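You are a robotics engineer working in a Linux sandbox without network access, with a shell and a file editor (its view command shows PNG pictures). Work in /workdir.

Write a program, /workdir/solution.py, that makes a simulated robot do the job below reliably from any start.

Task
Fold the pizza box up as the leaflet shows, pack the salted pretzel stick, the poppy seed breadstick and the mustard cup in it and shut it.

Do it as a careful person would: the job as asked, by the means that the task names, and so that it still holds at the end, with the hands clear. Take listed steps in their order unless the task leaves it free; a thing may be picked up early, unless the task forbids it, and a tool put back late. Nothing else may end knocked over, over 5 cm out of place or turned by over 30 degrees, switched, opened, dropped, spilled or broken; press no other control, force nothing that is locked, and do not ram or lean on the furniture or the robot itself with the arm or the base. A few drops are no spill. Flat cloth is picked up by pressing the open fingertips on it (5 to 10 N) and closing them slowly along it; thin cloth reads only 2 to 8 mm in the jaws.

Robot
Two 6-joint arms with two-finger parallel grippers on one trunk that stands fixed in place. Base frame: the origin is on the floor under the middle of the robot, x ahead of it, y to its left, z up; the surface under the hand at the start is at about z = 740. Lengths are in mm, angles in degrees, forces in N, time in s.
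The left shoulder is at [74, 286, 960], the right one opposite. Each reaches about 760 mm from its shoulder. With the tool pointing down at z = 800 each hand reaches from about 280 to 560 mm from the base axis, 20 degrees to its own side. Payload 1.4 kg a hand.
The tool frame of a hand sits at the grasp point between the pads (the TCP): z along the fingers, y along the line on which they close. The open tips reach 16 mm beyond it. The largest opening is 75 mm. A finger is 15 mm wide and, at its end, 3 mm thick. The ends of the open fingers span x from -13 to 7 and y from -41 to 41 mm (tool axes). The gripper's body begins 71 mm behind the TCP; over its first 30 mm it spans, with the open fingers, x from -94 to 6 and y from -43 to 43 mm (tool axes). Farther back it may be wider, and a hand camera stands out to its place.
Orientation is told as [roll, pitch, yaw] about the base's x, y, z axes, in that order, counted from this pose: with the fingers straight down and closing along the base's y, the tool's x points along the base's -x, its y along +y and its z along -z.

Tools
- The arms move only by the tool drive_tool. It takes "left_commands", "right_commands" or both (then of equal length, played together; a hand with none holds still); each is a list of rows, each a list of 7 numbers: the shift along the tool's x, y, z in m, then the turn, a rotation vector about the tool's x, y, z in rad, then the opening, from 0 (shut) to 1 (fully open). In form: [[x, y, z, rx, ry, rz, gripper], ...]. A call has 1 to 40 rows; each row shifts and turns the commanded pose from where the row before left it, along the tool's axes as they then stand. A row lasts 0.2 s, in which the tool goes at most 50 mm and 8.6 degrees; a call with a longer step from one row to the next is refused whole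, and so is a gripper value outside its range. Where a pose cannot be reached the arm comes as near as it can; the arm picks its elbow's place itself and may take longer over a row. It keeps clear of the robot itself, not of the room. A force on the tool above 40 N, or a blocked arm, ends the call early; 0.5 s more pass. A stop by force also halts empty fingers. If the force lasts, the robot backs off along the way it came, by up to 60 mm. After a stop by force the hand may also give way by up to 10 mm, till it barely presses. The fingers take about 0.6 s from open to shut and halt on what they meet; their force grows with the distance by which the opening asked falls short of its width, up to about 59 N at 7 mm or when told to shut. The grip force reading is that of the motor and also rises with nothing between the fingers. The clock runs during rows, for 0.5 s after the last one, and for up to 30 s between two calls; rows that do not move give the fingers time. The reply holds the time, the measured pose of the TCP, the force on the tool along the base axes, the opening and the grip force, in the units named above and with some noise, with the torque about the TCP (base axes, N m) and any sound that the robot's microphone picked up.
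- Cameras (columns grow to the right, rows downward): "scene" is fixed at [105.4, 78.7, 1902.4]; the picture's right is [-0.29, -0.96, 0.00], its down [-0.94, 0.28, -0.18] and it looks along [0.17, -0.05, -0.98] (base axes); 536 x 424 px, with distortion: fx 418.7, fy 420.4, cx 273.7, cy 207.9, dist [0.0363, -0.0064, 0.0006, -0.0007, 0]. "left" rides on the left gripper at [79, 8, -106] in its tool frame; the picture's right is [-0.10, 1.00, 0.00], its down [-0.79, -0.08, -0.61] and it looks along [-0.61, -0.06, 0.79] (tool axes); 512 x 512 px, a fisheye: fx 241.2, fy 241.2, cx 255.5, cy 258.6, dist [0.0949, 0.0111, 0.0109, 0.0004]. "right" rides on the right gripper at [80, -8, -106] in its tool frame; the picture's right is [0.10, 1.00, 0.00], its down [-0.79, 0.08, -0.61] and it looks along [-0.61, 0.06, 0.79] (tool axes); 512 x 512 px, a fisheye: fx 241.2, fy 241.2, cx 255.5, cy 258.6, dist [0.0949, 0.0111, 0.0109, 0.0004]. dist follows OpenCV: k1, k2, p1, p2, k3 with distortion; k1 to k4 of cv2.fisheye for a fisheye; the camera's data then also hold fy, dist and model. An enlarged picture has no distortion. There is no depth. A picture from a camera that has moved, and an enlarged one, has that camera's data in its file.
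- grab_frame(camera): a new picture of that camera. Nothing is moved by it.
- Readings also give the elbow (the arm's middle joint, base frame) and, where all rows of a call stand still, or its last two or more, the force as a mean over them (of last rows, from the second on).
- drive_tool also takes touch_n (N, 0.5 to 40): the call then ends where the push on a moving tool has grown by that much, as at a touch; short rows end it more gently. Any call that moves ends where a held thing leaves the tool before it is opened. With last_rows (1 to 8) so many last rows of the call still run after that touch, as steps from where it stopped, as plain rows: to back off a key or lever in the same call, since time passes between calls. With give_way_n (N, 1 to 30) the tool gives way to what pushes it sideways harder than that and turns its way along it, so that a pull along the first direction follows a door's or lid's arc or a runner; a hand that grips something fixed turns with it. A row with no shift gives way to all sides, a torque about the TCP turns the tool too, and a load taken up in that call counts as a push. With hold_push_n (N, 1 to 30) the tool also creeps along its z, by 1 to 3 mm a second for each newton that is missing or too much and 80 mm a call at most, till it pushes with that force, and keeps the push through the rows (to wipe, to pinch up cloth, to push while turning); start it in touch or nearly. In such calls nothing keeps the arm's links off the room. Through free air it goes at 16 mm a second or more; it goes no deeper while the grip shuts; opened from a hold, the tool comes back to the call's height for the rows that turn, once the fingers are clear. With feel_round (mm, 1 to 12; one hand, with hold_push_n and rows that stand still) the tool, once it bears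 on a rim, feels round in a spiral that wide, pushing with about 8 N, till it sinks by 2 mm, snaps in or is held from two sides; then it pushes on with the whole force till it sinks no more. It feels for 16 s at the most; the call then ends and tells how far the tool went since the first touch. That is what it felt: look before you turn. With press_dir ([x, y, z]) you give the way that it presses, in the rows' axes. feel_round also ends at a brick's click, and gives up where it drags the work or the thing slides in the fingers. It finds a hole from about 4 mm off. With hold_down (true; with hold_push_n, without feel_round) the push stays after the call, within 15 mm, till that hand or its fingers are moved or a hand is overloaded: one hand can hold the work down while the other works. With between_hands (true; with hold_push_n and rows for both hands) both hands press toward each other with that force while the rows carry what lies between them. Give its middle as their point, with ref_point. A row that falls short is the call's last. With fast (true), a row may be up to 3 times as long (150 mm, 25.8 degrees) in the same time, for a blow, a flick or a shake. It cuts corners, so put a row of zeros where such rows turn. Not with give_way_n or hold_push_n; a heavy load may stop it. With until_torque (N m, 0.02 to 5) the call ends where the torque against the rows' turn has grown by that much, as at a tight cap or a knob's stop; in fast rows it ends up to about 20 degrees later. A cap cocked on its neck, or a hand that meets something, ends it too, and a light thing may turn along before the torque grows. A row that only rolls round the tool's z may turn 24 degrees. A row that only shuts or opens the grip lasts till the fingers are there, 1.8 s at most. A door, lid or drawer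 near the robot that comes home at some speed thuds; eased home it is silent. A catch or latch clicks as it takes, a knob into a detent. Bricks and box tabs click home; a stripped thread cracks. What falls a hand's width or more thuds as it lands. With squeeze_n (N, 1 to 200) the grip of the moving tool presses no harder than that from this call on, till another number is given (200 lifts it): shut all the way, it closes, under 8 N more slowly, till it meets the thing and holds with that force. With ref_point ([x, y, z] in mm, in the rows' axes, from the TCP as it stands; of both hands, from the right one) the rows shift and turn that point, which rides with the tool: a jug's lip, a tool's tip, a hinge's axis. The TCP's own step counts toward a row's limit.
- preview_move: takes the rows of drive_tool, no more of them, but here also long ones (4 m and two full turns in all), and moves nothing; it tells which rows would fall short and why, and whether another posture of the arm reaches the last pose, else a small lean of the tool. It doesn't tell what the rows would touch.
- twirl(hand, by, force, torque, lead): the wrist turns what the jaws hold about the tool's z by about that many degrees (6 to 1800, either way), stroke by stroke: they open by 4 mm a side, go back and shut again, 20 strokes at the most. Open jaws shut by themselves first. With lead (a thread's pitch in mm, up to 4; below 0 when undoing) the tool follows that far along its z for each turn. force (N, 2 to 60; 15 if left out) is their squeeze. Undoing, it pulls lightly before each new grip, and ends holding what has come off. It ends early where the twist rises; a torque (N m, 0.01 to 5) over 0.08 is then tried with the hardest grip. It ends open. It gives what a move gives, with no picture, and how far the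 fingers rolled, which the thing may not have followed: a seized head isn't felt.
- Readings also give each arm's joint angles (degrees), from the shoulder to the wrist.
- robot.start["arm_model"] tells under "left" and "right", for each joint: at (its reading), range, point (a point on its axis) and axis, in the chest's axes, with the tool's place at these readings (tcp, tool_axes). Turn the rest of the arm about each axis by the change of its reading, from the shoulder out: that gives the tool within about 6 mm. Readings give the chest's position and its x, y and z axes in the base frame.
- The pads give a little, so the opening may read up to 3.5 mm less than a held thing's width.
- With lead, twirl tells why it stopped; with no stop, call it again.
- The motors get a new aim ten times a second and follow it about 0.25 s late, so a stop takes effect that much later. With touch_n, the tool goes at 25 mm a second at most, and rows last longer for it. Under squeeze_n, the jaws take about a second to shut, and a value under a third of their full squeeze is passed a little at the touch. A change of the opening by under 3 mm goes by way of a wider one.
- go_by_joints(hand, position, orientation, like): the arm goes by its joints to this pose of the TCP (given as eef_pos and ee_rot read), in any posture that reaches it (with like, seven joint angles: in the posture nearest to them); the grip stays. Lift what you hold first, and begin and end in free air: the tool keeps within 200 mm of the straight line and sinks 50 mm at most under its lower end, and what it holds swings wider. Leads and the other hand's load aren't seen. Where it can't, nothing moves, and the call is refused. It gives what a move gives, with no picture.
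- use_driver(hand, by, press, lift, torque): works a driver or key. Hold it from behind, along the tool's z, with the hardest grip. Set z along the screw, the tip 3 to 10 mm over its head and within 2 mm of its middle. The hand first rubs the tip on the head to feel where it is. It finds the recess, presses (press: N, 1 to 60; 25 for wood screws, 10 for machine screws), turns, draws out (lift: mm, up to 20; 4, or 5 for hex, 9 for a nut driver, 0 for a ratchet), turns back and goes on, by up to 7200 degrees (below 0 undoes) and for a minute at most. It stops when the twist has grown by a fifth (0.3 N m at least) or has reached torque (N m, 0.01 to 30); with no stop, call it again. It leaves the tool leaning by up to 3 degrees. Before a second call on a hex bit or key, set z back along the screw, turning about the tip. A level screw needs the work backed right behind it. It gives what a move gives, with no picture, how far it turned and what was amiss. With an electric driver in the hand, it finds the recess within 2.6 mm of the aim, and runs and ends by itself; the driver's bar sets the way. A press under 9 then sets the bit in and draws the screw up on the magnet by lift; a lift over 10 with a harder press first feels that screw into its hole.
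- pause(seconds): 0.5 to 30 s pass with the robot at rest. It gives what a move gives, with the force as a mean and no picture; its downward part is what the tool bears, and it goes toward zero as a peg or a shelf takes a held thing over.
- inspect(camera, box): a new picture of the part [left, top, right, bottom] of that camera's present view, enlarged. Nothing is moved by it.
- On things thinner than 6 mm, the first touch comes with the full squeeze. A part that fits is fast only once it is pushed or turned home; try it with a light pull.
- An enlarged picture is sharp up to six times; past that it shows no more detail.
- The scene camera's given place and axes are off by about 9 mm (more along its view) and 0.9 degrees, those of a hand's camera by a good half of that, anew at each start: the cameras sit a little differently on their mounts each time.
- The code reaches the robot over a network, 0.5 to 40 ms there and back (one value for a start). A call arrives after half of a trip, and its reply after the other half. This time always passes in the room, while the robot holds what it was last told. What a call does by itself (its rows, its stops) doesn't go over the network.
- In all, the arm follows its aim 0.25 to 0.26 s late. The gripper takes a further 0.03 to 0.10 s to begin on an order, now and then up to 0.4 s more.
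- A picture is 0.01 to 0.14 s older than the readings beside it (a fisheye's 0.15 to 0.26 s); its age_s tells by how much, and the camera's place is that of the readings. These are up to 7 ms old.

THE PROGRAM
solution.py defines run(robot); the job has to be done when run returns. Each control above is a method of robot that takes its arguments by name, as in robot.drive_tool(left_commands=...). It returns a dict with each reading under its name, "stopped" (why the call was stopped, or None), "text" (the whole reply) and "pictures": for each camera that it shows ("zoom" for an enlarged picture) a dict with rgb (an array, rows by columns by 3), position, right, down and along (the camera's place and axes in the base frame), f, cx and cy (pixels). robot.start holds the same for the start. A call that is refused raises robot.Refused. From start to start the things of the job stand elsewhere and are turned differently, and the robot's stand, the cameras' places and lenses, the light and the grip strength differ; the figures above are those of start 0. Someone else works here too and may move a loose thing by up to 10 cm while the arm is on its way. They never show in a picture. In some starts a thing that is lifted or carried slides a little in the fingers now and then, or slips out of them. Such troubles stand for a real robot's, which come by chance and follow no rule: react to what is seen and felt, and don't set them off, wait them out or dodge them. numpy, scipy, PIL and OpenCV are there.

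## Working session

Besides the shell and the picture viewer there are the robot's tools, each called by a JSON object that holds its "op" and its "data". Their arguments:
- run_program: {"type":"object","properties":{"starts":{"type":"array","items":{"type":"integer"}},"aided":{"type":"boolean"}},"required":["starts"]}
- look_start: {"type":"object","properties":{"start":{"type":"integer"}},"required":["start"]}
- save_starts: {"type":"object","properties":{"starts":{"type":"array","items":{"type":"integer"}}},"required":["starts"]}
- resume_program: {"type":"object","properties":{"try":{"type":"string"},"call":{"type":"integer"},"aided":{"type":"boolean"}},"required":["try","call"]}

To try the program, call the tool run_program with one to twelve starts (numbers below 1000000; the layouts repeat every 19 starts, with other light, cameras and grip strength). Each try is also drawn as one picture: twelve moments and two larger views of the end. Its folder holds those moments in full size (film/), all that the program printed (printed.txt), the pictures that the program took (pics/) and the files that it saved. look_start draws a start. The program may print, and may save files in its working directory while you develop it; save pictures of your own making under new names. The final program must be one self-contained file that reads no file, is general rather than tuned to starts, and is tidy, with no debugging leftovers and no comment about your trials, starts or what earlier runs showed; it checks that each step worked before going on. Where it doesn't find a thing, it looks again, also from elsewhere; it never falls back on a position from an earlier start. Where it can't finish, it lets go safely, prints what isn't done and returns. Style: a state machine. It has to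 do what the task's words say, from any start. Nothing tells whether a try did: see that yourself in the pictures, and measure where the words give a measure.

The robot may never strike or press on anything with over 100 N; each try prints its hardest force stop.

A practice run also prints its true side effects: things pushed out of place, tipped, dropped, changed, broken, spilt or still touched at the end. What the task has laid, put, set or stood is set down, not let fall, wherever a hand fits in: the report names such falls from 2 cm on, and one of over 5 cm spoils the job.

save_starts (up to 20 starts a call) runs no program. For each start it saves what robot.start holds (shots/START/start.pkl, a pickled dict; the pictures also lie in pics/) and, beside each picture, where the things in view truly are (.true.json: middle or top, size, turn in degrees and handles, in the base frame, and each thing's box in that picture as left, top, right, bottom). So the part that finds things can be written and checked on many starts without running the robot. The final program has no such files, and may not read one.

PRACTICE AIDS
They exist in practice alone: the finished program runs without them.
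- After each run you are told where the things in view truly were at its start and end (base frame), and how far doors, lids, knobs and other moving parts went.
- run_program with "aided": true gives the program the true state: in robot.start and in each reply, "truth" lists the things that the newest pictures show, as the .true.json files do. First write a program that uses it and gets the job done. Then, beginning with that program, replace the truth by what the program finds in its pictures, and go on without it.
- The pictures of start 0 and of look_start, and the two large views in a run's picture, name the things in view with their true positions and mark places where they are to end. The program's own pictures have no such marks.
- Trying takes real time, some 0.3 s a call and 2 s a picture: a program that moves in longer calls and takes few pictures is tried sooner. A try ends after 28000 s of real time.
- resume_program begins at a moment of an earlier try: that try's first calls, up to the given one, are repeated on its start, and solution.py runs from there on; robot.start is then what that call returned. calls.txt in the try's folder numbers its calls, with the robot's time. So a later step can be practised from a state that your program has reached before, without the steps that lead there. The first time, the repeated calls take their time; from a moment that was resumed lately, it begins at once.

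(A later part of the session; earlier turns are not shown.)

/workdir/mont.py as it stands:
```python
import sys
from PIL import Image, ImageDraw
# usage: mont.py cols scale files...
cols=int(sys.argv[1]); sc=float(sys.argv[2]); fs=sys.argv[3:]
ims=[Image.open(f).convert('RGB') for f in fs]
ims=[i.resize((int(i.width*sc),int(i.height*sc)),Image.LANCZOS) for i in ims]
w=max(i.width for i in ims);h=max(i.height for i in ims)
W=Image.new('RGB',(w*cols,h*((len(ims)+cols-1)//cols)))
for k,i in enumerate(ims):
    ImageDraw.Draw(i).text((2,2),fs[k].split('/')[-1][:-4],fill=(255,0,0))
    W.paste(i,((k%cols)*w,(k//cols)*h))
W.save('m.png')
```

View /workdir/m.png

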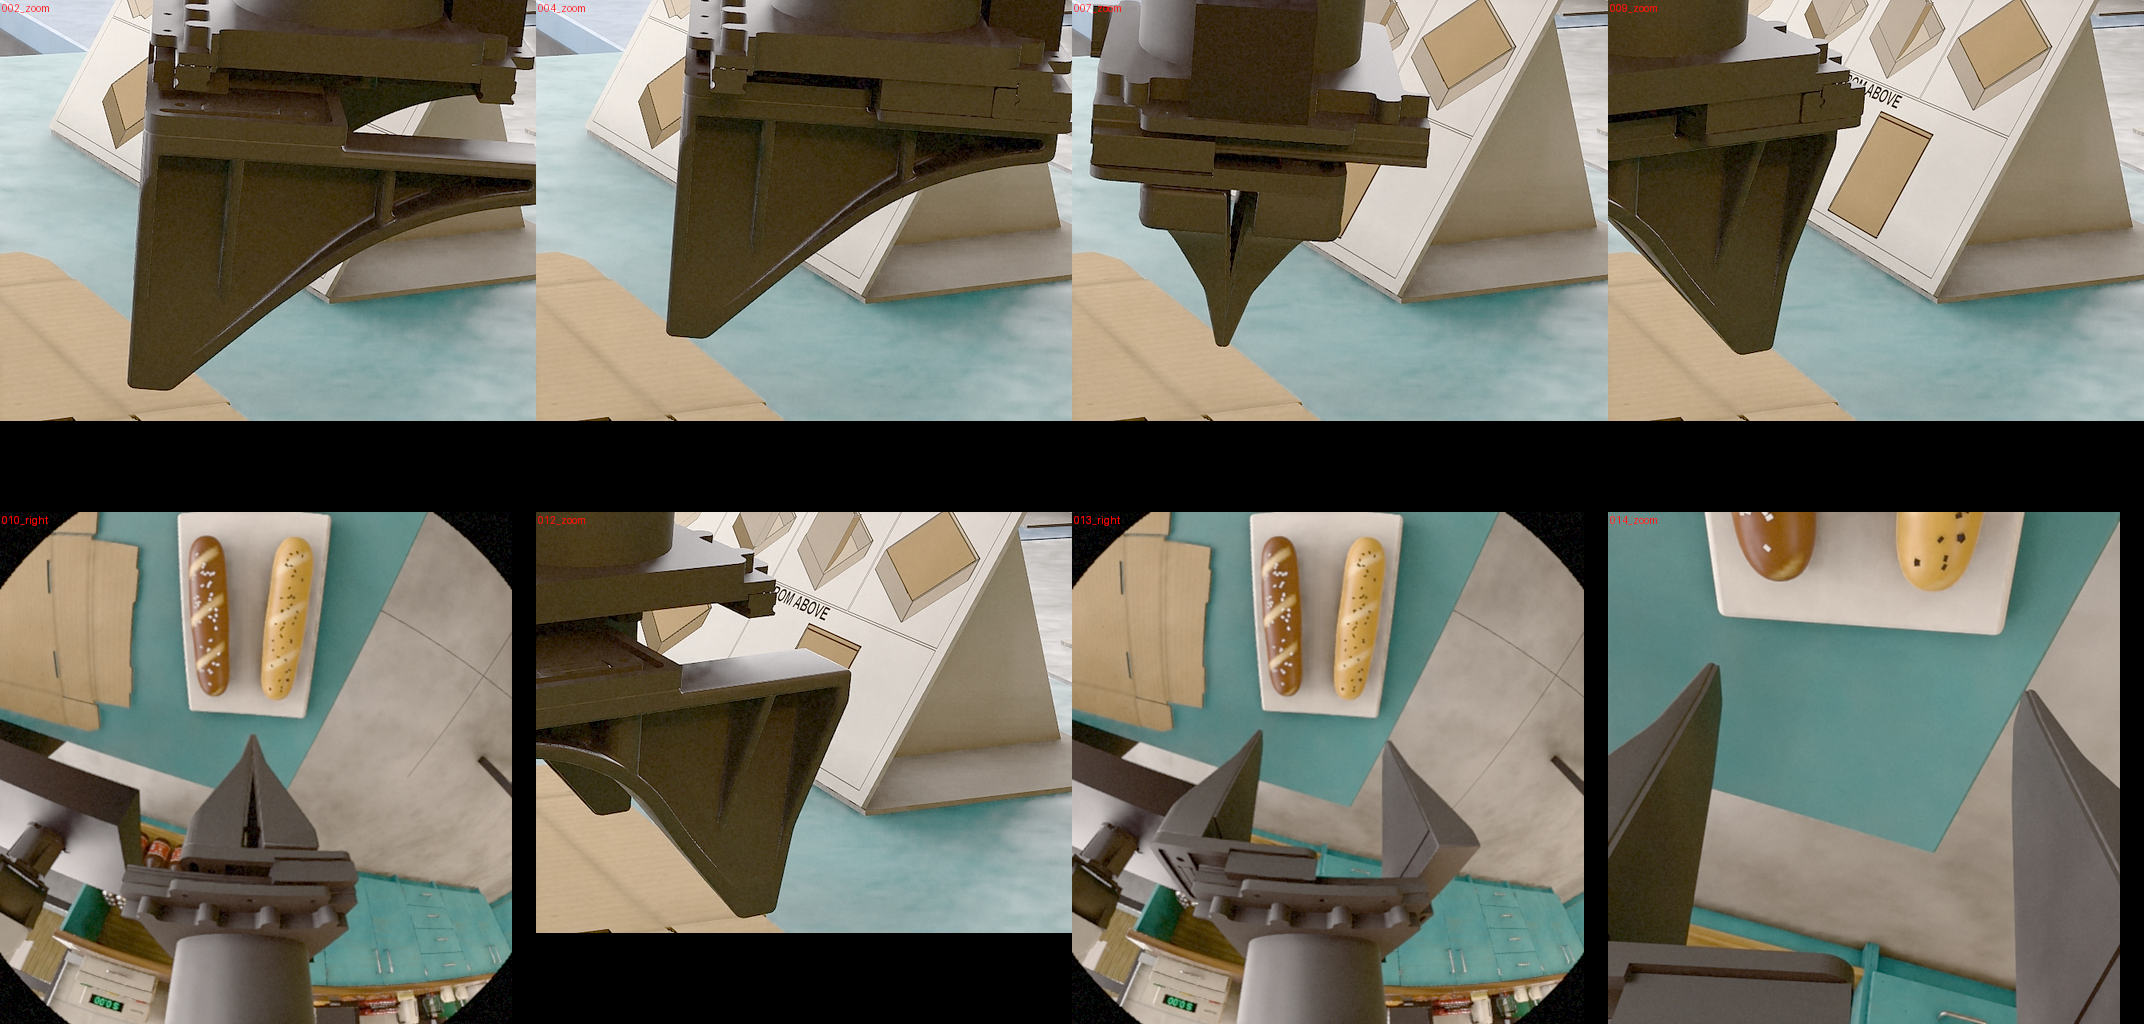

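```bash
cd /workdir; cat > t.py <<'E'
import json,numpy as np,cv2,glob
fs=sorted(glob.glob('runs/004_start18/pics/*zoom.png'))
a=np.radians(5.85);R=np.array([[np.cos(a),-np.sin(a)],[np.sin(a),np.cos(a)]])
S=3
V,U=np.meshgrid(np.arange(-240,420,1/S),np.arange(-180,180,1/S))
out=np.zeros(U.shape+(3,),np.uint8)
for f in fs:
    c=json.load(open(f[:-3]+'json'));im=cv2.imread(f)
    P=np.dstack([np.dstack([U,V])@R.T+[414,-17],np.full(U.shape,743.)])-c['position']
    z=P@c['along'];x=c['cx']+c['f']*(P@c['right'])/z;y=c['cy']+c['f']*(P@c['down'])/z
    o=cv2.remap(im,x.astype('f4'),y.astype('f4'),cv2.INTER_CUBIC)
    m=(x>1)&(y>1)&(x<im.shape[1]-2)&(y<im.shape[0]-2); out[m]=o[m]
cv2.imwrite('dev/rect.png',out)
g=out.astype(float); m=((g[...,2]-g[...,1])/(g.sum(2)+1)>-0.02)&(g[...,2]>g[...,0]*1.1)
cs,_=cv2.findContours(m.astype('u1'),cv2.RETR_EXTERNAL,cv2.CHAIN_APPROX_NONE)
c=max(cs,key=cv2.contourArea); p=cv2.approxPolyDP(c,2.5,True)[:,0]
print([(round(y/S-180,1),round(x/S-240,1)) for x,y in p.tolist()])
cv2.imwrite('m.png',out)
E
python3 t.py
```

```text
[(-97.0, -202.7), (-79.3, -202.7), (-75.0, -205.7), (-45.3, -205.3), (-42.3, -203.0), (24.3, -202.0), (28.3, -202.3), (33.3, -205.3), (61.7, -205.0), (65.7, -202.0), (83.7, -201.7), (85.0, -195.7), (87.7, -148.0), (92.3, -145.7), (92.7, -149.3), (95.7, -151.3), (128.7, -151.0), (139.3, -131.0), (139.0, -93.0), (141.0, -90.3), (140.3, 107.0), (138.3, 109.3), (138.3, 145.7), (127.7, 165.7), (92.7, 165.7), (91.3, 160.3), (92.0, 153.3), (91.0, 146.7), (89.7, 147.7), (89.3, 161.3), (85.3, 164.0), (86.3, 168.0), (94.0, 170.3), (98.7, 173.3), (109.0, 183.3), (118.3, 197.3), (127.3, 215.3), (127.3, 331.3), (125.3, 333.7), (85.0, 349.7), (84.0, 356.3), (80.0, 357.0), (78.3, 359.0), (66.3, 399.0), (-84.7, 398.3), (-96.0, 357.7), (-102.3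, 354.7), (-103.0, 349.0), (-146.0, 330.3), (-147.0, 331.3), (-146.3, 342.0), (-143.7, 358.0), (-138.3, 419.7), (-141.0, 419.7), (-142.7, 417.3), (-143.7, 418.0), (-142.3, 419.7), (-169.3, 419.7), (-168.7, 418.3), (-169.7, 417.7), (-171.0, 418.7), (-170.0, 419.7), (-180.0, 419.7), (-180.0, 406.0), (-178.7, 406.0), (-180.0, 405.0), (-180.0, 380.0), (-179.0, 381.0), (-177.3, 380.3), (-179.0, 378.7), (-180.0, 379.3), (-180.0, 298.3), (-179.0, 298.0), (-180.0, 297.7), (-180.0, -11.7), (-174.3, 55.3), (-148.3, 312.3), (-149.7, 313.0), (-148.3, 314.0), (-147.3, 329.0), (-145.7, 329.7), (-144.7, 328.3), (-144.7, 224.3), (-143.7, 213.3), (-134.3, 195.0), (-127.0, 184.3), (-117.7, 174.3), (-109.7, 169.0), (-102.3, 167.3), (-102.0, 165.3), (-102.3, 163.0), (-104.3, 162.7), (-105.7, 160.7), (-105.3, 110.3), (-107.3, 108.0), (-108.3, 112.0), (-109.0, 165.3), (-144.3, 164.7), (-154.3, 144.7), (-154.3, 109.0), (-156.3, 106.0), (-156.0, -90.0), (-153.7, -95.3), (-154.0, -131.3), (-145.7, -148.7), (-142.3, -152.3), (-110.0, -152.0), (-107.7, -151.3), (-106.3, -147.3), (-102.3, -148.3), (-98.7, -199.3)]
```

View /workdir/m.png

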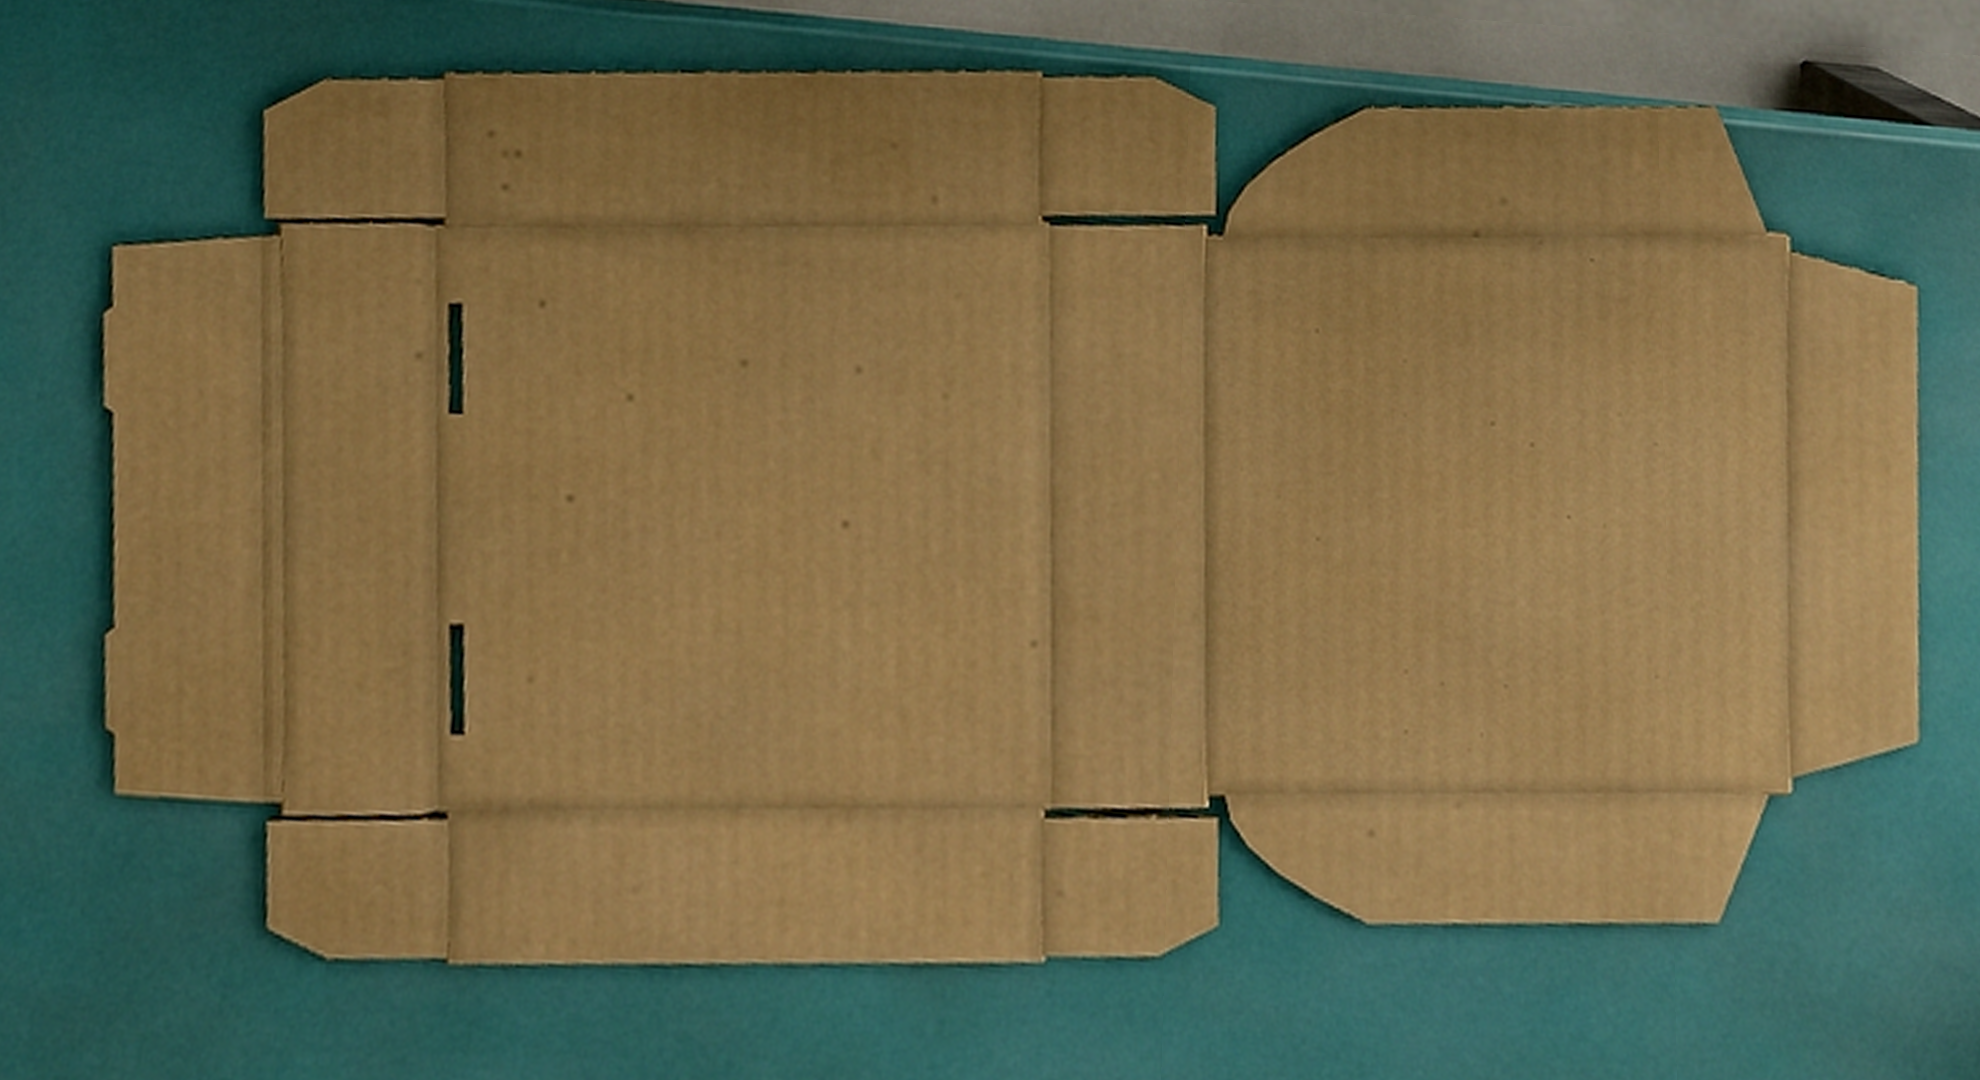

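```bash
cd /workdir
cat > dev/lib1.py <<'E'
import numpy as np, cv2, pickle, json
from scipy.spatial.transform import Rotation as Rot
np.set_printoptions(precision=1,suppress=True,linewidth=200)
DOWN=np.diag([-1.,1.,-1.]); X,Y,Z=np.eye(3)
def A(*a): return np.array(a,float)
def unit(v): return np.asarray(v,float)/np.linalg.norm(v)
def rot(ax,deg): return Rot.from_rotvec(unit(ax)*np.radians(deg)).as_matrix()
def rpy(r,p,y): return Rot.from_euler('xyz',[r,p,y],degrees=True).as_matrix()@DOWN
def frame(z,x):
    z=unit(z); x=unit(x-z*(z@x)); return np.column_stack([x,np.cross(z,x),z])
def sind(a): return np.sin(np.radians(a))
def cosd(a): return np.cos(np.radians(a))
def ik(side,p,R):
    W=p-166.7*R[:,2]-44*R[:,0]-A(60,300 if side=='left' else -300,960)
    az=np.arctan2(W[1],W[0]); e=A(np.cos(az),np.sin(az),0); n=np.cross(Z,e); z=R[:,2]
    d=unit(z-n*(n@z)); J=W-73.9*d-20*e; r,h=J@e,J[2]; L=np.hypot(r,h)
    c=(L*L-264**2-252.2**2)/(2*264*252.2); b=np.arccos(np.clip(c,-1,1))
    q2=np.arctan2(r,h)-np.arctan2(252.2*np.sin(b),264+252.2*np.cos(b)); q3=b+np.radians(13.78)
    q4=np.arctan2(d@e,d[2])%(2*np.pi)-q2-q3
    a5=np.cross(d,n); q6=np.arctan2(np.cross(a5,-R[:,0])@-z,a5@-R[:,0])
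    return np.degrees([az,q2,q3,q4,np.arcsin(n@z),q6]),L
def margin(side,p,R):
    q,L=ik(side,p,R); return min((512-L)/3,88-abs(q[3]),88-abs(q[4]),118-abs(q[5]))
class Rig:
    def __init__(s,robot,cmd=None):
        s.robot=robot; s.r=robot.start; s.truth={}
        s.cmd=cmd or {h:(*s.read(h),s.r[h+'_grip_width']/75) for h in('left','right')}
        s.note(s.r)
    def note(s,r):
        t=r.get('truth',[])
        if isinstance(t,dict): t=t.get('things',[])
        s.fresh={x['name'].replace('pizza box ',''):x for x in t}; s.truth.update(s.fresh)
    def read(s,h): return np.array(s.r[h+'_eef_pos'],float), rpy(*s.r[h+'_ee_rot'])
    def rows(s,h,way,step):
        p0,R0,g0=s.cmd[h]; out=[]
        for p1,R1,g in way:
            if margin(h,p1,R1)<0: print('UNREACH',h,p1,*ik(h,p1,R1))
            w=Rot.from_matrix(R0.T@R1).as_rotvec()
            n=max(1,int(np.ceil(max(np.linalg.norm(p1-p0)/step,np.degrees(np.linalg.norm(w))/8))))
            for i in range(n):
                R=R0@Rot.from_rotvec(w*i/n).as_matrix()
                out.append([float(x) for x in (*(R.T@(p1-p0)/n/1000),*(w/n),np.clip(g0+(g-g0)*(i+1)/n,0,1))])
            p0,R0,g0=p1,R1,g
        s.cmd[h]=(p0,R0,g0); return out
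    def go(s,left=None,right=None,step=30,**kw):
        rows={h:s.rows(h,w,step) for h,w in(('left',left),('right',right)) if w}
        n=max(map(len,rows.values()))
        for h in rows: rows[h]+=[[0.]*6+[rows[h][-1][6]]]*(n-len(rows[h]))
        for i in range(0,n,40):
            s.r=s.robot.drive_tool(**{h+'_commands':r[i:i+40] for h,r in rows.items()},**kw)
            odd=[l for l in s.r['text'].split('\n') if not l.startswith(('time','left_','right_','chest','left joints','right joints'))]
            if odd or s.r['stopped']: print('!!',s.r['time'],s.r['stopped'],odd)
    def show(s,h,tag=''):
        print(tag,h,'t',s.r['time'],'cmd',s.cmd[h][0],'err',s.read(h)[0]-s.cmd[h][0],'F',s.r[h+'_ft_force'],'g',s.r[h+'_grip_width'])
    def angles(s):
        b=s.truth['pizza box']
        print('   T',b['centre'],b['yaw'],b['tilt'],{k:v['now'] for k,v in s.fresh.items() if abs(v.get('now',0))>0.5})
    def look(s,cam='scene'):
        r=s.robot.grab_frame(camera=cam); s.note(r); s.angles(); 
        if cam=='scene': s.sc=r['pictures'][cam]
        return r['pictures'][cam]
    def zoom(s,P,half=170):
        if not hasattr(s,'sc'): s.look()
        c=s.sc; d=P-c['position']; z=d@c['along']; x=c['cx']+c['f']*(d@c['right'])/z; y=c['cy']+c['f']*(d@c['down'])/z; w=half*c['f']/z
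        r=s.robot.inspect(camera='scene',box=[int(max(0,x-w)),int(max(0,y-w*.79)),int(min(535,x+w)),int(min(423,y+w*.79))]); s.note(r); s.angles()
    def box(s):
        b=s.truth['pizza box']; s.O=A(*b['centre'][:2],740); s.B=rot(Z,b['yaw'])
    def w(s,p,R,g,tip=(0,0,16)):
        Rw=s.B@R; return (s.O+s.B@A(*p)-Rw@A(*tip),Rw,g)
E
cat dev/lib1.py > solution.py; cat >> solution.py <<'E'
def run(robot):
    G=Rig(robot); G.box(); w=G.w
    for h in('left','right'): print(ik(h,*G.read(h)),G.r[h+'_joint angles'])
    RL=frame(A(0.2,-0.6,-1),A(-0.3,1,0))
    RR=frame(A(sind(20),0,-cosd(20)),-Y)
    tip=(0,37.5,16)
    print(RR)
    G.go(left=[w((0,70,60),RL,0)],right=[w((-165,-50,60),RR,1,tip)])
    for z in (15,10,6,3,0,-3,-6):
        G.go(left=[w((0,70,z),RL,0)],right=[w((-165,-50,max(z,-3)),RR,1,tip)]); G.show('left',z); G.show('right',z)
    C=G.O+G.B@A(-60,0,0)
    G.zoom(C); G.look('right')
    for u in (-155,-150,-146,-142):
        G.go(right=[w((u,-50,-2),RR,1,tip)]); G.show('right',u)
    G.look('right')
    for th,r in ((10,45),(25,44),(45,40),(70,35),(90,35)):
        G.go(right=[w((-96.5-r*cosd(th),-50,r*sind(th)),RR,1,tip)],step=5); G.show('right',th); G.look('right')
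    G.go(right=[w((-150,-50,30),RR,1,tip),w((-150,-50,100),RR,1,tip)],step=10); G.look('right'); G.zoom(C)
    robot.pause(seconds=10); G.look('right')
    robot.pause(seconds=30); G.look('right')
E
```

```text
(no output)
```

{"op": "run_program", "data": {"starts": [12], "aided": true}}

```text
start 12: the program ran to its end; ended at 63 s after 33 calls; force stops 0; side effects: snack box is still touched; picture: runs/005_start12/film.png
truly, at the start (base frame, mm): pizza box middle [417.0, -61.0, 741.0], turned 6.0 degrees; salted pretzel stick middle [316.0, -386.0, 766.0], turned 55.0 degrees; pizza box inside top [417.0, -59.0, 743.0], turned 6.0 degrees; poppy seed breadstick middle [372.0, -429.0, 766.0], turned 50.0 degrees; mustard cup middle [230.0, 421.0, 755.0], turned 170.0 degrees; pizza box left front ear middle [309.0, -200.0, 741.0], turned to -0.0 degrees (shut 90.0, open 0.0); pizza box inner wall middle [436.0, -245.0, 741.0], turned to 0.0 degrees (shut 90.0, open 0.0); pizza box wall top middle [433.0, -217.0, 741.0], turned to -0.0 degrees (shut 90.0, open 0.0); pizza box front wall middle [430.0, -188.0, 741.0], turned to -0.0 degrees (shut 90.0, open 0.0); white serving board middle [344.0, -408.0, 746.0], turned -37.0 degrees; pizza box lid flap middle [381.0, 304.0, 741.0], turned to 0.0 degrees (shut 90.0, open 0.0); pizza box left side middle [296.0, -73.0, 741.0], turned to 0.0 degrees (shut 90.0, open 0.0); pizza box left lid wing middle [281.0, 179.0, 741.0], turned to 0.0 degrees (shut 90.0, open 0.0); pizza box right front ear middle [551.0, -176.0, 741.0], turned to -0.0 degrees (shut 90.0, open 0.0); pizza box lid middle [393.0, 187.0, 741.0], turned to 0.0 degrees (shut 90.0, open 0.0); pizza box left back ear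 middle [283.0, 53.0, 741.0], turned to 0.0 degrees (shut 90.0, open 0.0)
truly, at the end (base frame, mm): pizza box middle [422.0, -65.0, 741.0], turned 6.0 degrees; salted pretzel stick middle [316.0, -386.0, 766.0], turned 55.0 degrees; pizza box inside top [422.0, -64.0, 743.0], turned 6.0 degrees; poppy seed breadstick middle [372.0, -429.0, 766.0], turned 50.0 degrees; mustard cup middle [230.0, 421.0, 755.0], turned 170.0 degrees; pizza box back wall middle [409.0, 61.0, 741.0], turned to 0.0 degrees (shut 90.0, open 0.0); pizza box right back ear middle [531.0, 73.0, 742.0], turned to 0.0 degrees (shut 90.0, open 0.0); pizza box left back ear middle [288.0, 49.0, 742.0], turned to 0.0 degrees (shut 90.0, open 0.0); pizza box left side middle [300.0, -77.0, 742.0], turned to 0.0 degrees (shut 90.0, open 0.0); pizza box left front ear middle [313.0, -204.0, 742.0], turned to -0.0 degrees (shut 90.0, open 0.0); pizza box right side middle [544.0, -53.0, 742.0], turned to 0.0 degrees (shut 90.0, open 0.0); pizza box lid middle [397.0, 183.0, 741.0], turned to -0.0 degrees (shut 90.0, open 0.0); pizza box front wall middle [435.0, -192.0, 742.0], turned to -0.0 degrees (shut 90.0, open 0.0); pizza box right lid wing middle [509.0, 197.0, 742.0], turned to 0.0 degrees (shut 90.0, open 0.0); pizza box left lid wing middle [285.0, 175.0, 742.0], turned to 0.0 degrees (shut 90.0, open 0.0); pizza box wall top middle [437.0, -221.0, 742.0], turned to 0.0 degrees (shut 90.0, open 0.0)
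truly, parts that move: pizza box left front ear turns from 90 (shut) to 0 (open) degrees: -0 at the start, -0 to -0 on the way, -0 at the end; pizza box inner wall turns from 90 (shut) to 0 (open) degrees: 0 at the start, 0 to 0 on the way, -0 at the end; pizza box wall top turns from 90 (shut) to 0 (open) degrees: -0 at the start, -0 to -0 on the way, 0 at the end; pizza box front wall turns from 90 (shut) to 0 (open) degrees: -0 at the start, -0 to -0 on the way, -0 at the end; pizza box lid flap turns from 90 (shut) to 0 (open) degrees: 0 at the start, 0 to 0 on the way, 0 at the end; pizza box left side turns from 90 (shut) to 0 (open) degrees: 0 at the start, 0 to 0 on the way, 0 at the end; pizza box left lid wing turns from 90 (shut) to 0 (open) degrees: 0 at the start, 0 to 0 on the way, 0 at the end; pizza box right front ear turns from 90 (shut) to 0 (open) degrees: -0 at the start, -0 to -0 on the way, -0 at the end
 [ 0.  -0.3 -0.9]]
15 left t 4.5 cmd [406.1  16.4 768.5] err [0.9 1.5 3.1] F [-3.6, 2.1, 1.3] g 0.0
15 right t 4.5 cmd [ 287.7 -124.9  782.9] err [1.2 0.8 1.9] F [-1.7, 0.7, 3.2] g 75.0
10 left t 5.3 cmd [406.1  16.4 763.5] err [0.5 0.6 3.7] F [-2.0, 1.6, 2.0] g 0.0
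10 right t 5.3 cmd [ 287.7 -124.9  777.9] err [0.6 0.6 2. ] F [-1.4, -1.7, 2.4] g 75.0
6 left t 6.0 cmd [406.1  16.4 759.5] err [1.  0.5 7.3] F [-3.1, 2.5, 4.0] g 0.0
6 right t 6.0 cmd [ 287.7 -124.9  773.9] err [0.1 0.9 1.2] F [0.2, 0.3, 1.6] g 75.0
3 left t 6.8 cmd [406.1  16.4 756.5] err [0.8 0.3 9.9] F [-2.4, 1.7, 5.6] g 0.0
3 right t 6.8 cmd [ 287.7 -124.9  770.9] err [0.4 1.3 1.6] F [0.0, 0.4, 1.3] g 75.0
0 left t 7.5 cmd [406.1  16.4 753.5] err [ 1.7 -1.3 12.7] F [-2.4, 2.0, 6.7] g 0.0
0 right t 7.5 cmd [ 287.7 -124.9  767.9] err [0.4 1.1 3.4] F [-1.7, -0.7, 4.0] g 75.0
-3 left t 8.3 cmd [406.1  16.4 750.5] err [ 3.1 -2.1 15.8] F [-2.7, 1.6, 7.4] g 0.0
-3 right t 8.3 cmd [ 287.7 -124.9  764.9] err [0.3 1.2 6.3] F [-1.8, -1.3, 7.6] g 74.9
-6 left t 9.0 cmd [406.1  16.4 747.5] err [ 3.1 -2.6 18.4] F [-3.2, 3.5, 8.3] g 0.0
-6 right t 9.0 cmd [ 287.7 -124.9  764.9] err [0.3 1.2 6.3] F [-0.7, -0.2, 7.1] g 74.9
   T [420.0, -64.0, 741.0] 6.0 0 {}
   T [420.0, -64.0, 741.0] 6.0 0 {}
   T [420.0, -64.0, 741.0] 6.0 0 {}
-155 right t 9.9 cmd [ 297.7 -123.8  765.9] err [-8.  -0.3  4.4] F [-6.6, -1.3, 9.7] g 75.0
-150 right t 10.7 cmd [ 302.7 -123.3  765.9] err [-12.3  -0.9   3.8] F [-7.4, -0.3, 11.0] g 75.0
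-146 right t 11.4 cmd [ 306.6 -122.9  765.9] err [-15.4  -1.2   3.2] F [-6.2, -0.1, 11.0] g 75.0
-142 right t 12.2 cmd [ 310.6 -122.5  765.9] err [-18.9  -1.7   2.7] F [-10.5, -0.7, 13.5] g 75.0
   T [420.0, -64.0, 741.0] 6.0 0 {}
10 right t 13.2 cmd [ 311.8 -122.3  775.7] err [-4.7 -1.8 -1.3] F [0.7, 0.0, 0.1] g 75.0
   T [420.0, -64.0, 741.0] 6.0 0 {}
25 right t 14.3 cmd [ 316.2 -121.9  786.5] err [-2.5  0.7 -2.7] F [-0.9, -0.3, -2.1] g 75.0
   T [421.0, -64.0, 741.0] 6.0 0 {}
45 right t 15.7 cmd [ 327.7 -120.7  796.1] err [-1.4 -0.6 -1.1] F [-1.5, 0.3, -2.1] g 75.0
   T [421.0, -64.0, 741.0] 6.0 0 {}
70 right t 17.1 cmd [ 344.  -119.   800.8] err [-0.3  0.1  1.5] F [-0.9, -0.7, 0.0] g 75.0
   T [421.0, -64.0, 741.0] 6.0 0 {}
90 right t 18.3 cmd [ 355.9 -117.7  802.9] err [-0.5  0.5  1.3] F [-3.0, -2.8, -0.1] g 75.0
   T [421.0, -64.0, 741.0] 6.0 0 {}
   T [421.0, -64.0, 741.0] 6.0 0 {}
   T [421.0, -64.0, 741.0] 6.0 0 {}
   T [421.0, -65.0, 741.0] 6.0 0 {}
   T [422.0, -65.0, 741.0] 6.0 0 {}
```

```bash
cd /workdir; cat > last.sh <<'E'
ls -dt runs/* | head -1
E
d=$(sh last.sh); head -c 2200 $d/printed.txt; python3 mont.py 5 0.75 $(ls $d/pics/*.png | grep -v 000_| grep -v scene | head -10)
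```

```text
(array([ 20.2,   5.8,  99.3,  75.2,   0.8, -20.2]), np.float64(379.1622362365469)) [-20.3, 5.8, 0.0, 99.3, 75.1, 90.8, -20.3]
(array([  9.6,   4.7, 106.1,  69. ,   0.4,  -9.6]), np.float64(357.52820246321835)) [9.6, 4.7, 0.0, 106.1, 69.0, 89.6, 9.5]
[[-0.  -0.9  0.3]
 [-1.   0.   0. ]
 [ 0.  -0.3 -0.9]]
15 left t 4.5 cmd [406.1  16.4 768.5] err [0.9 1.5 3.1] F [-3.6, 2.1, 1.3] g 0.0
15 right t 4.5 cmd [ 287.7 -124.9  782.9] err [1.2 0.8 1.9] F [-1.7, 0.7, 3.2] g 75.0
10 left t 5.3 cmd [406.1  16.4 763.5] err [0.5 0.6 3.7] F [-2.0, 1.6, 2.0] g 0.0
10 right t 5.3 cmd [ 287.7 -124.9  777.9] err [0.6 0.6 2. ] F [-1.4, -1.7, 2.4] g 75.0
6 left t 6.0 cmd [406.1  16.4 759.5] err [1.  0.5 7.3] F [-3.1, 2.5, 4.0] g 0.0
6 right t 6.0 cmd [ 287.7 -124.9  773.9] err [0.1 0.9 1.2] F [0.2, 0.3, 1.6] g 75.0
3 left t 6.8 cmd [406.1  16.4 756.5] err [0.8 0.3 9.9] F [-2.4, 1.7, 5.6] g 0.0
3 right t 6.8 cmd [ 287.7 -124.9  770.9] err [0.4 1.3 1.6] F [0.0, 0.4, 1.3] g 75.0
0 left t 7.5 cmd [406.1  16.4 753.5] err [ 1.7 -1.3 12.7] F [-2.4, 2.0, 6.7] g 0.0
0 right t 7.5 cmd [ 287.7 -124.9  767.9] err [0.4 1.1 3.4] F [-1.7, -0.7, 4.0] g 75.0
-3 left t 8.3 cmd [406.1  16.4 750.5] err [ 3.1 -2.1 15.8] F [-2.7, 1.6, 7.4] g 0.0
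-3 right t 8.3 cmd [ 287.7 -124.9  764.9] err [0.3 1.2 6.3] F [-1.8, -1.3, 7.6] g 74.9
-6 left t 9.0 cmd [406.1  16.4 747.5] err [ 3.1 -2.6 18.4] F [-3.2, 3.5, 8.3] g 0.0
-6 right t 9.0 cmd [ 287.7 -124.9  764.9] err [0.3 1.2 6.3] F [-0.7, -0.2, 7.1] g 74.9
   T [420.0, -64.0, 741.0] 6.0 0 {}
   T [420.0, -64.0, 741.0] 6.0 0 {}
   T [420.0, -64.0, 741.0] 6.0 0 {}
-155 right t 9.9 cmd [ 297.7 -123.8  765.9] err [-8.  -0.3  4.4] F [-6.6, -1.3, 9.7] g 75.0
-150 right t 10.7 cmd [ 302.7 -123.3  765.9] err [-12.3  -0.9   3.8] F [-7.4, -0.3, 11.0] g 75.0
-146 right t 11.4 cmd [ 306.6 -122.9  765.9] err [-15.4  -1.2   3.2] F [-6.2, -0.1, 11.0] g 75.0
-142 right t 12.2 cmd [ 310.6 -122.5  765.9] err [-18.9  -1.7   2.7] F [-10.5, -0.7, 13.5] g 75.0
   T [420.0, -64.0, 741.0] 6.0 0 {}
10 right t 13.2 cmd [ 311.8 -122.3  775.7] err [-4.7 -1.8 -1.3] F [0.7, 0.0, 0.1] g 75.0
   T [420.0, -64.0, 741.0] 6.0 0 {}
25 right t 14.3 cmd [ 316.2 -121.9  786.5] err [-2.5  0.7 -2.7] F [-
```

View /workdir/m.png

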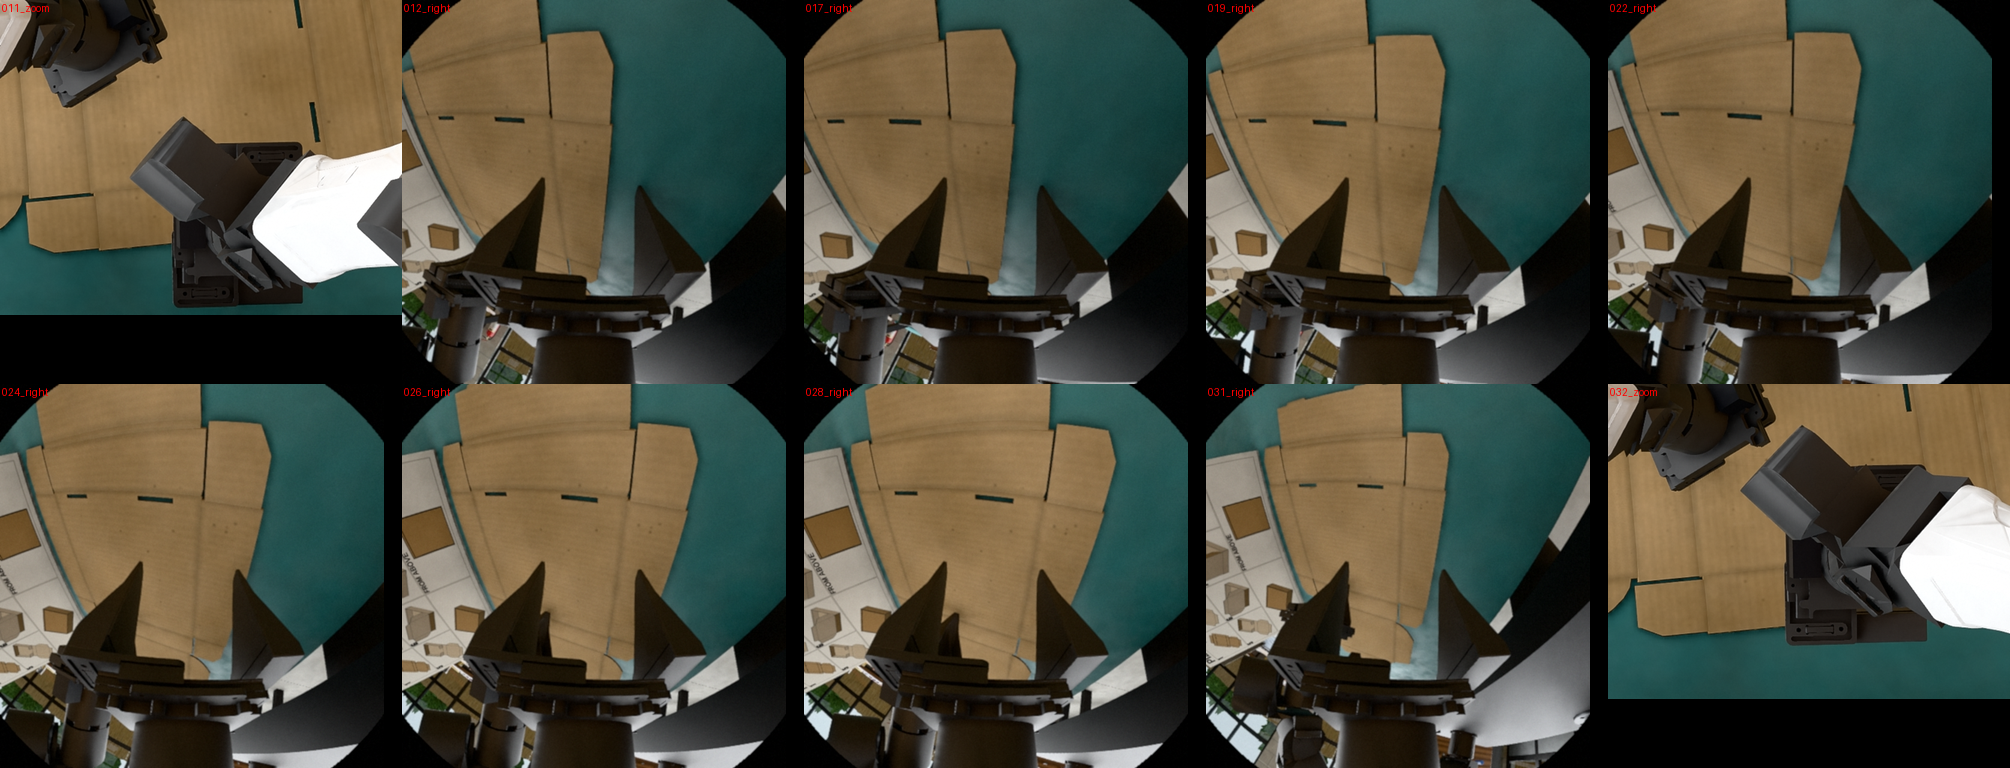

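```bash
cd /workdir
cat dev/lib1.py > solution.py; cat >> solution.py <<'E'
def run(robot):
    G=Rig(robot); G.box(); w=G.w
    park={'left':(A(230,480,1000),rpy(0,0,30),1),'right':(A(230,-480,1000),rpy(0,0,-30),1)}
    G.go(left=[park['left']],right=[park['right']])
    r=robot.grab_frame(camera='scene'); G.note(r)
    data=dict(truth=G.truth,scene=r['pictures']['scene'],start={k:v for k,v in robot.start.items() if k!='pictures'},shots=[],tips=[])
    rng=np.random.default_rng(1)
    for h,sg in(('left',1),('right',-1)):
        P=[]
        while len(P)<26:
            z=A(rng.uniform(-.7,.9),rng.uniform(-.9,.9),-1); a=rng.uniform(-150,150)
            q=w((rng.uniform(-150,150),rng.uniform(-180,350),rng.uniform(50,150)),frame(z,rot(Z,a)@-X),1)
            if margin(h,*q[:2])>8 and q[0][1]*sg>-200 and (q[0]-q[1][:,2]*240)[0]>230 and ik(h,*q[:2])[1]>200: P.append(q)
        P.sort(key=lambda q:ik(h,*q[:2])[0][5])
        for g in(0,1):
            q=w((-40,0,70),DOWN,g); G.go(**{h:[q,q,q,q]})
            data['tips'].append((h,G.r,robot.grab_frame(camera=h)['pictures'][h],robot.inspect(camera=h,box=[160,170,350,360])['pictures']['zoom']))
        for q in P:
            G.go(**{h:[q,q,q]},step=40)
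            data['shots'].append((h,G.r,robot.grab_frame(camera=h)['pictures'][h],q))
        G.go(**{h:[park[h]]})
    pickle.dump(data,open('cal.pkl','wb'))
E
```

```text
(no output)
```

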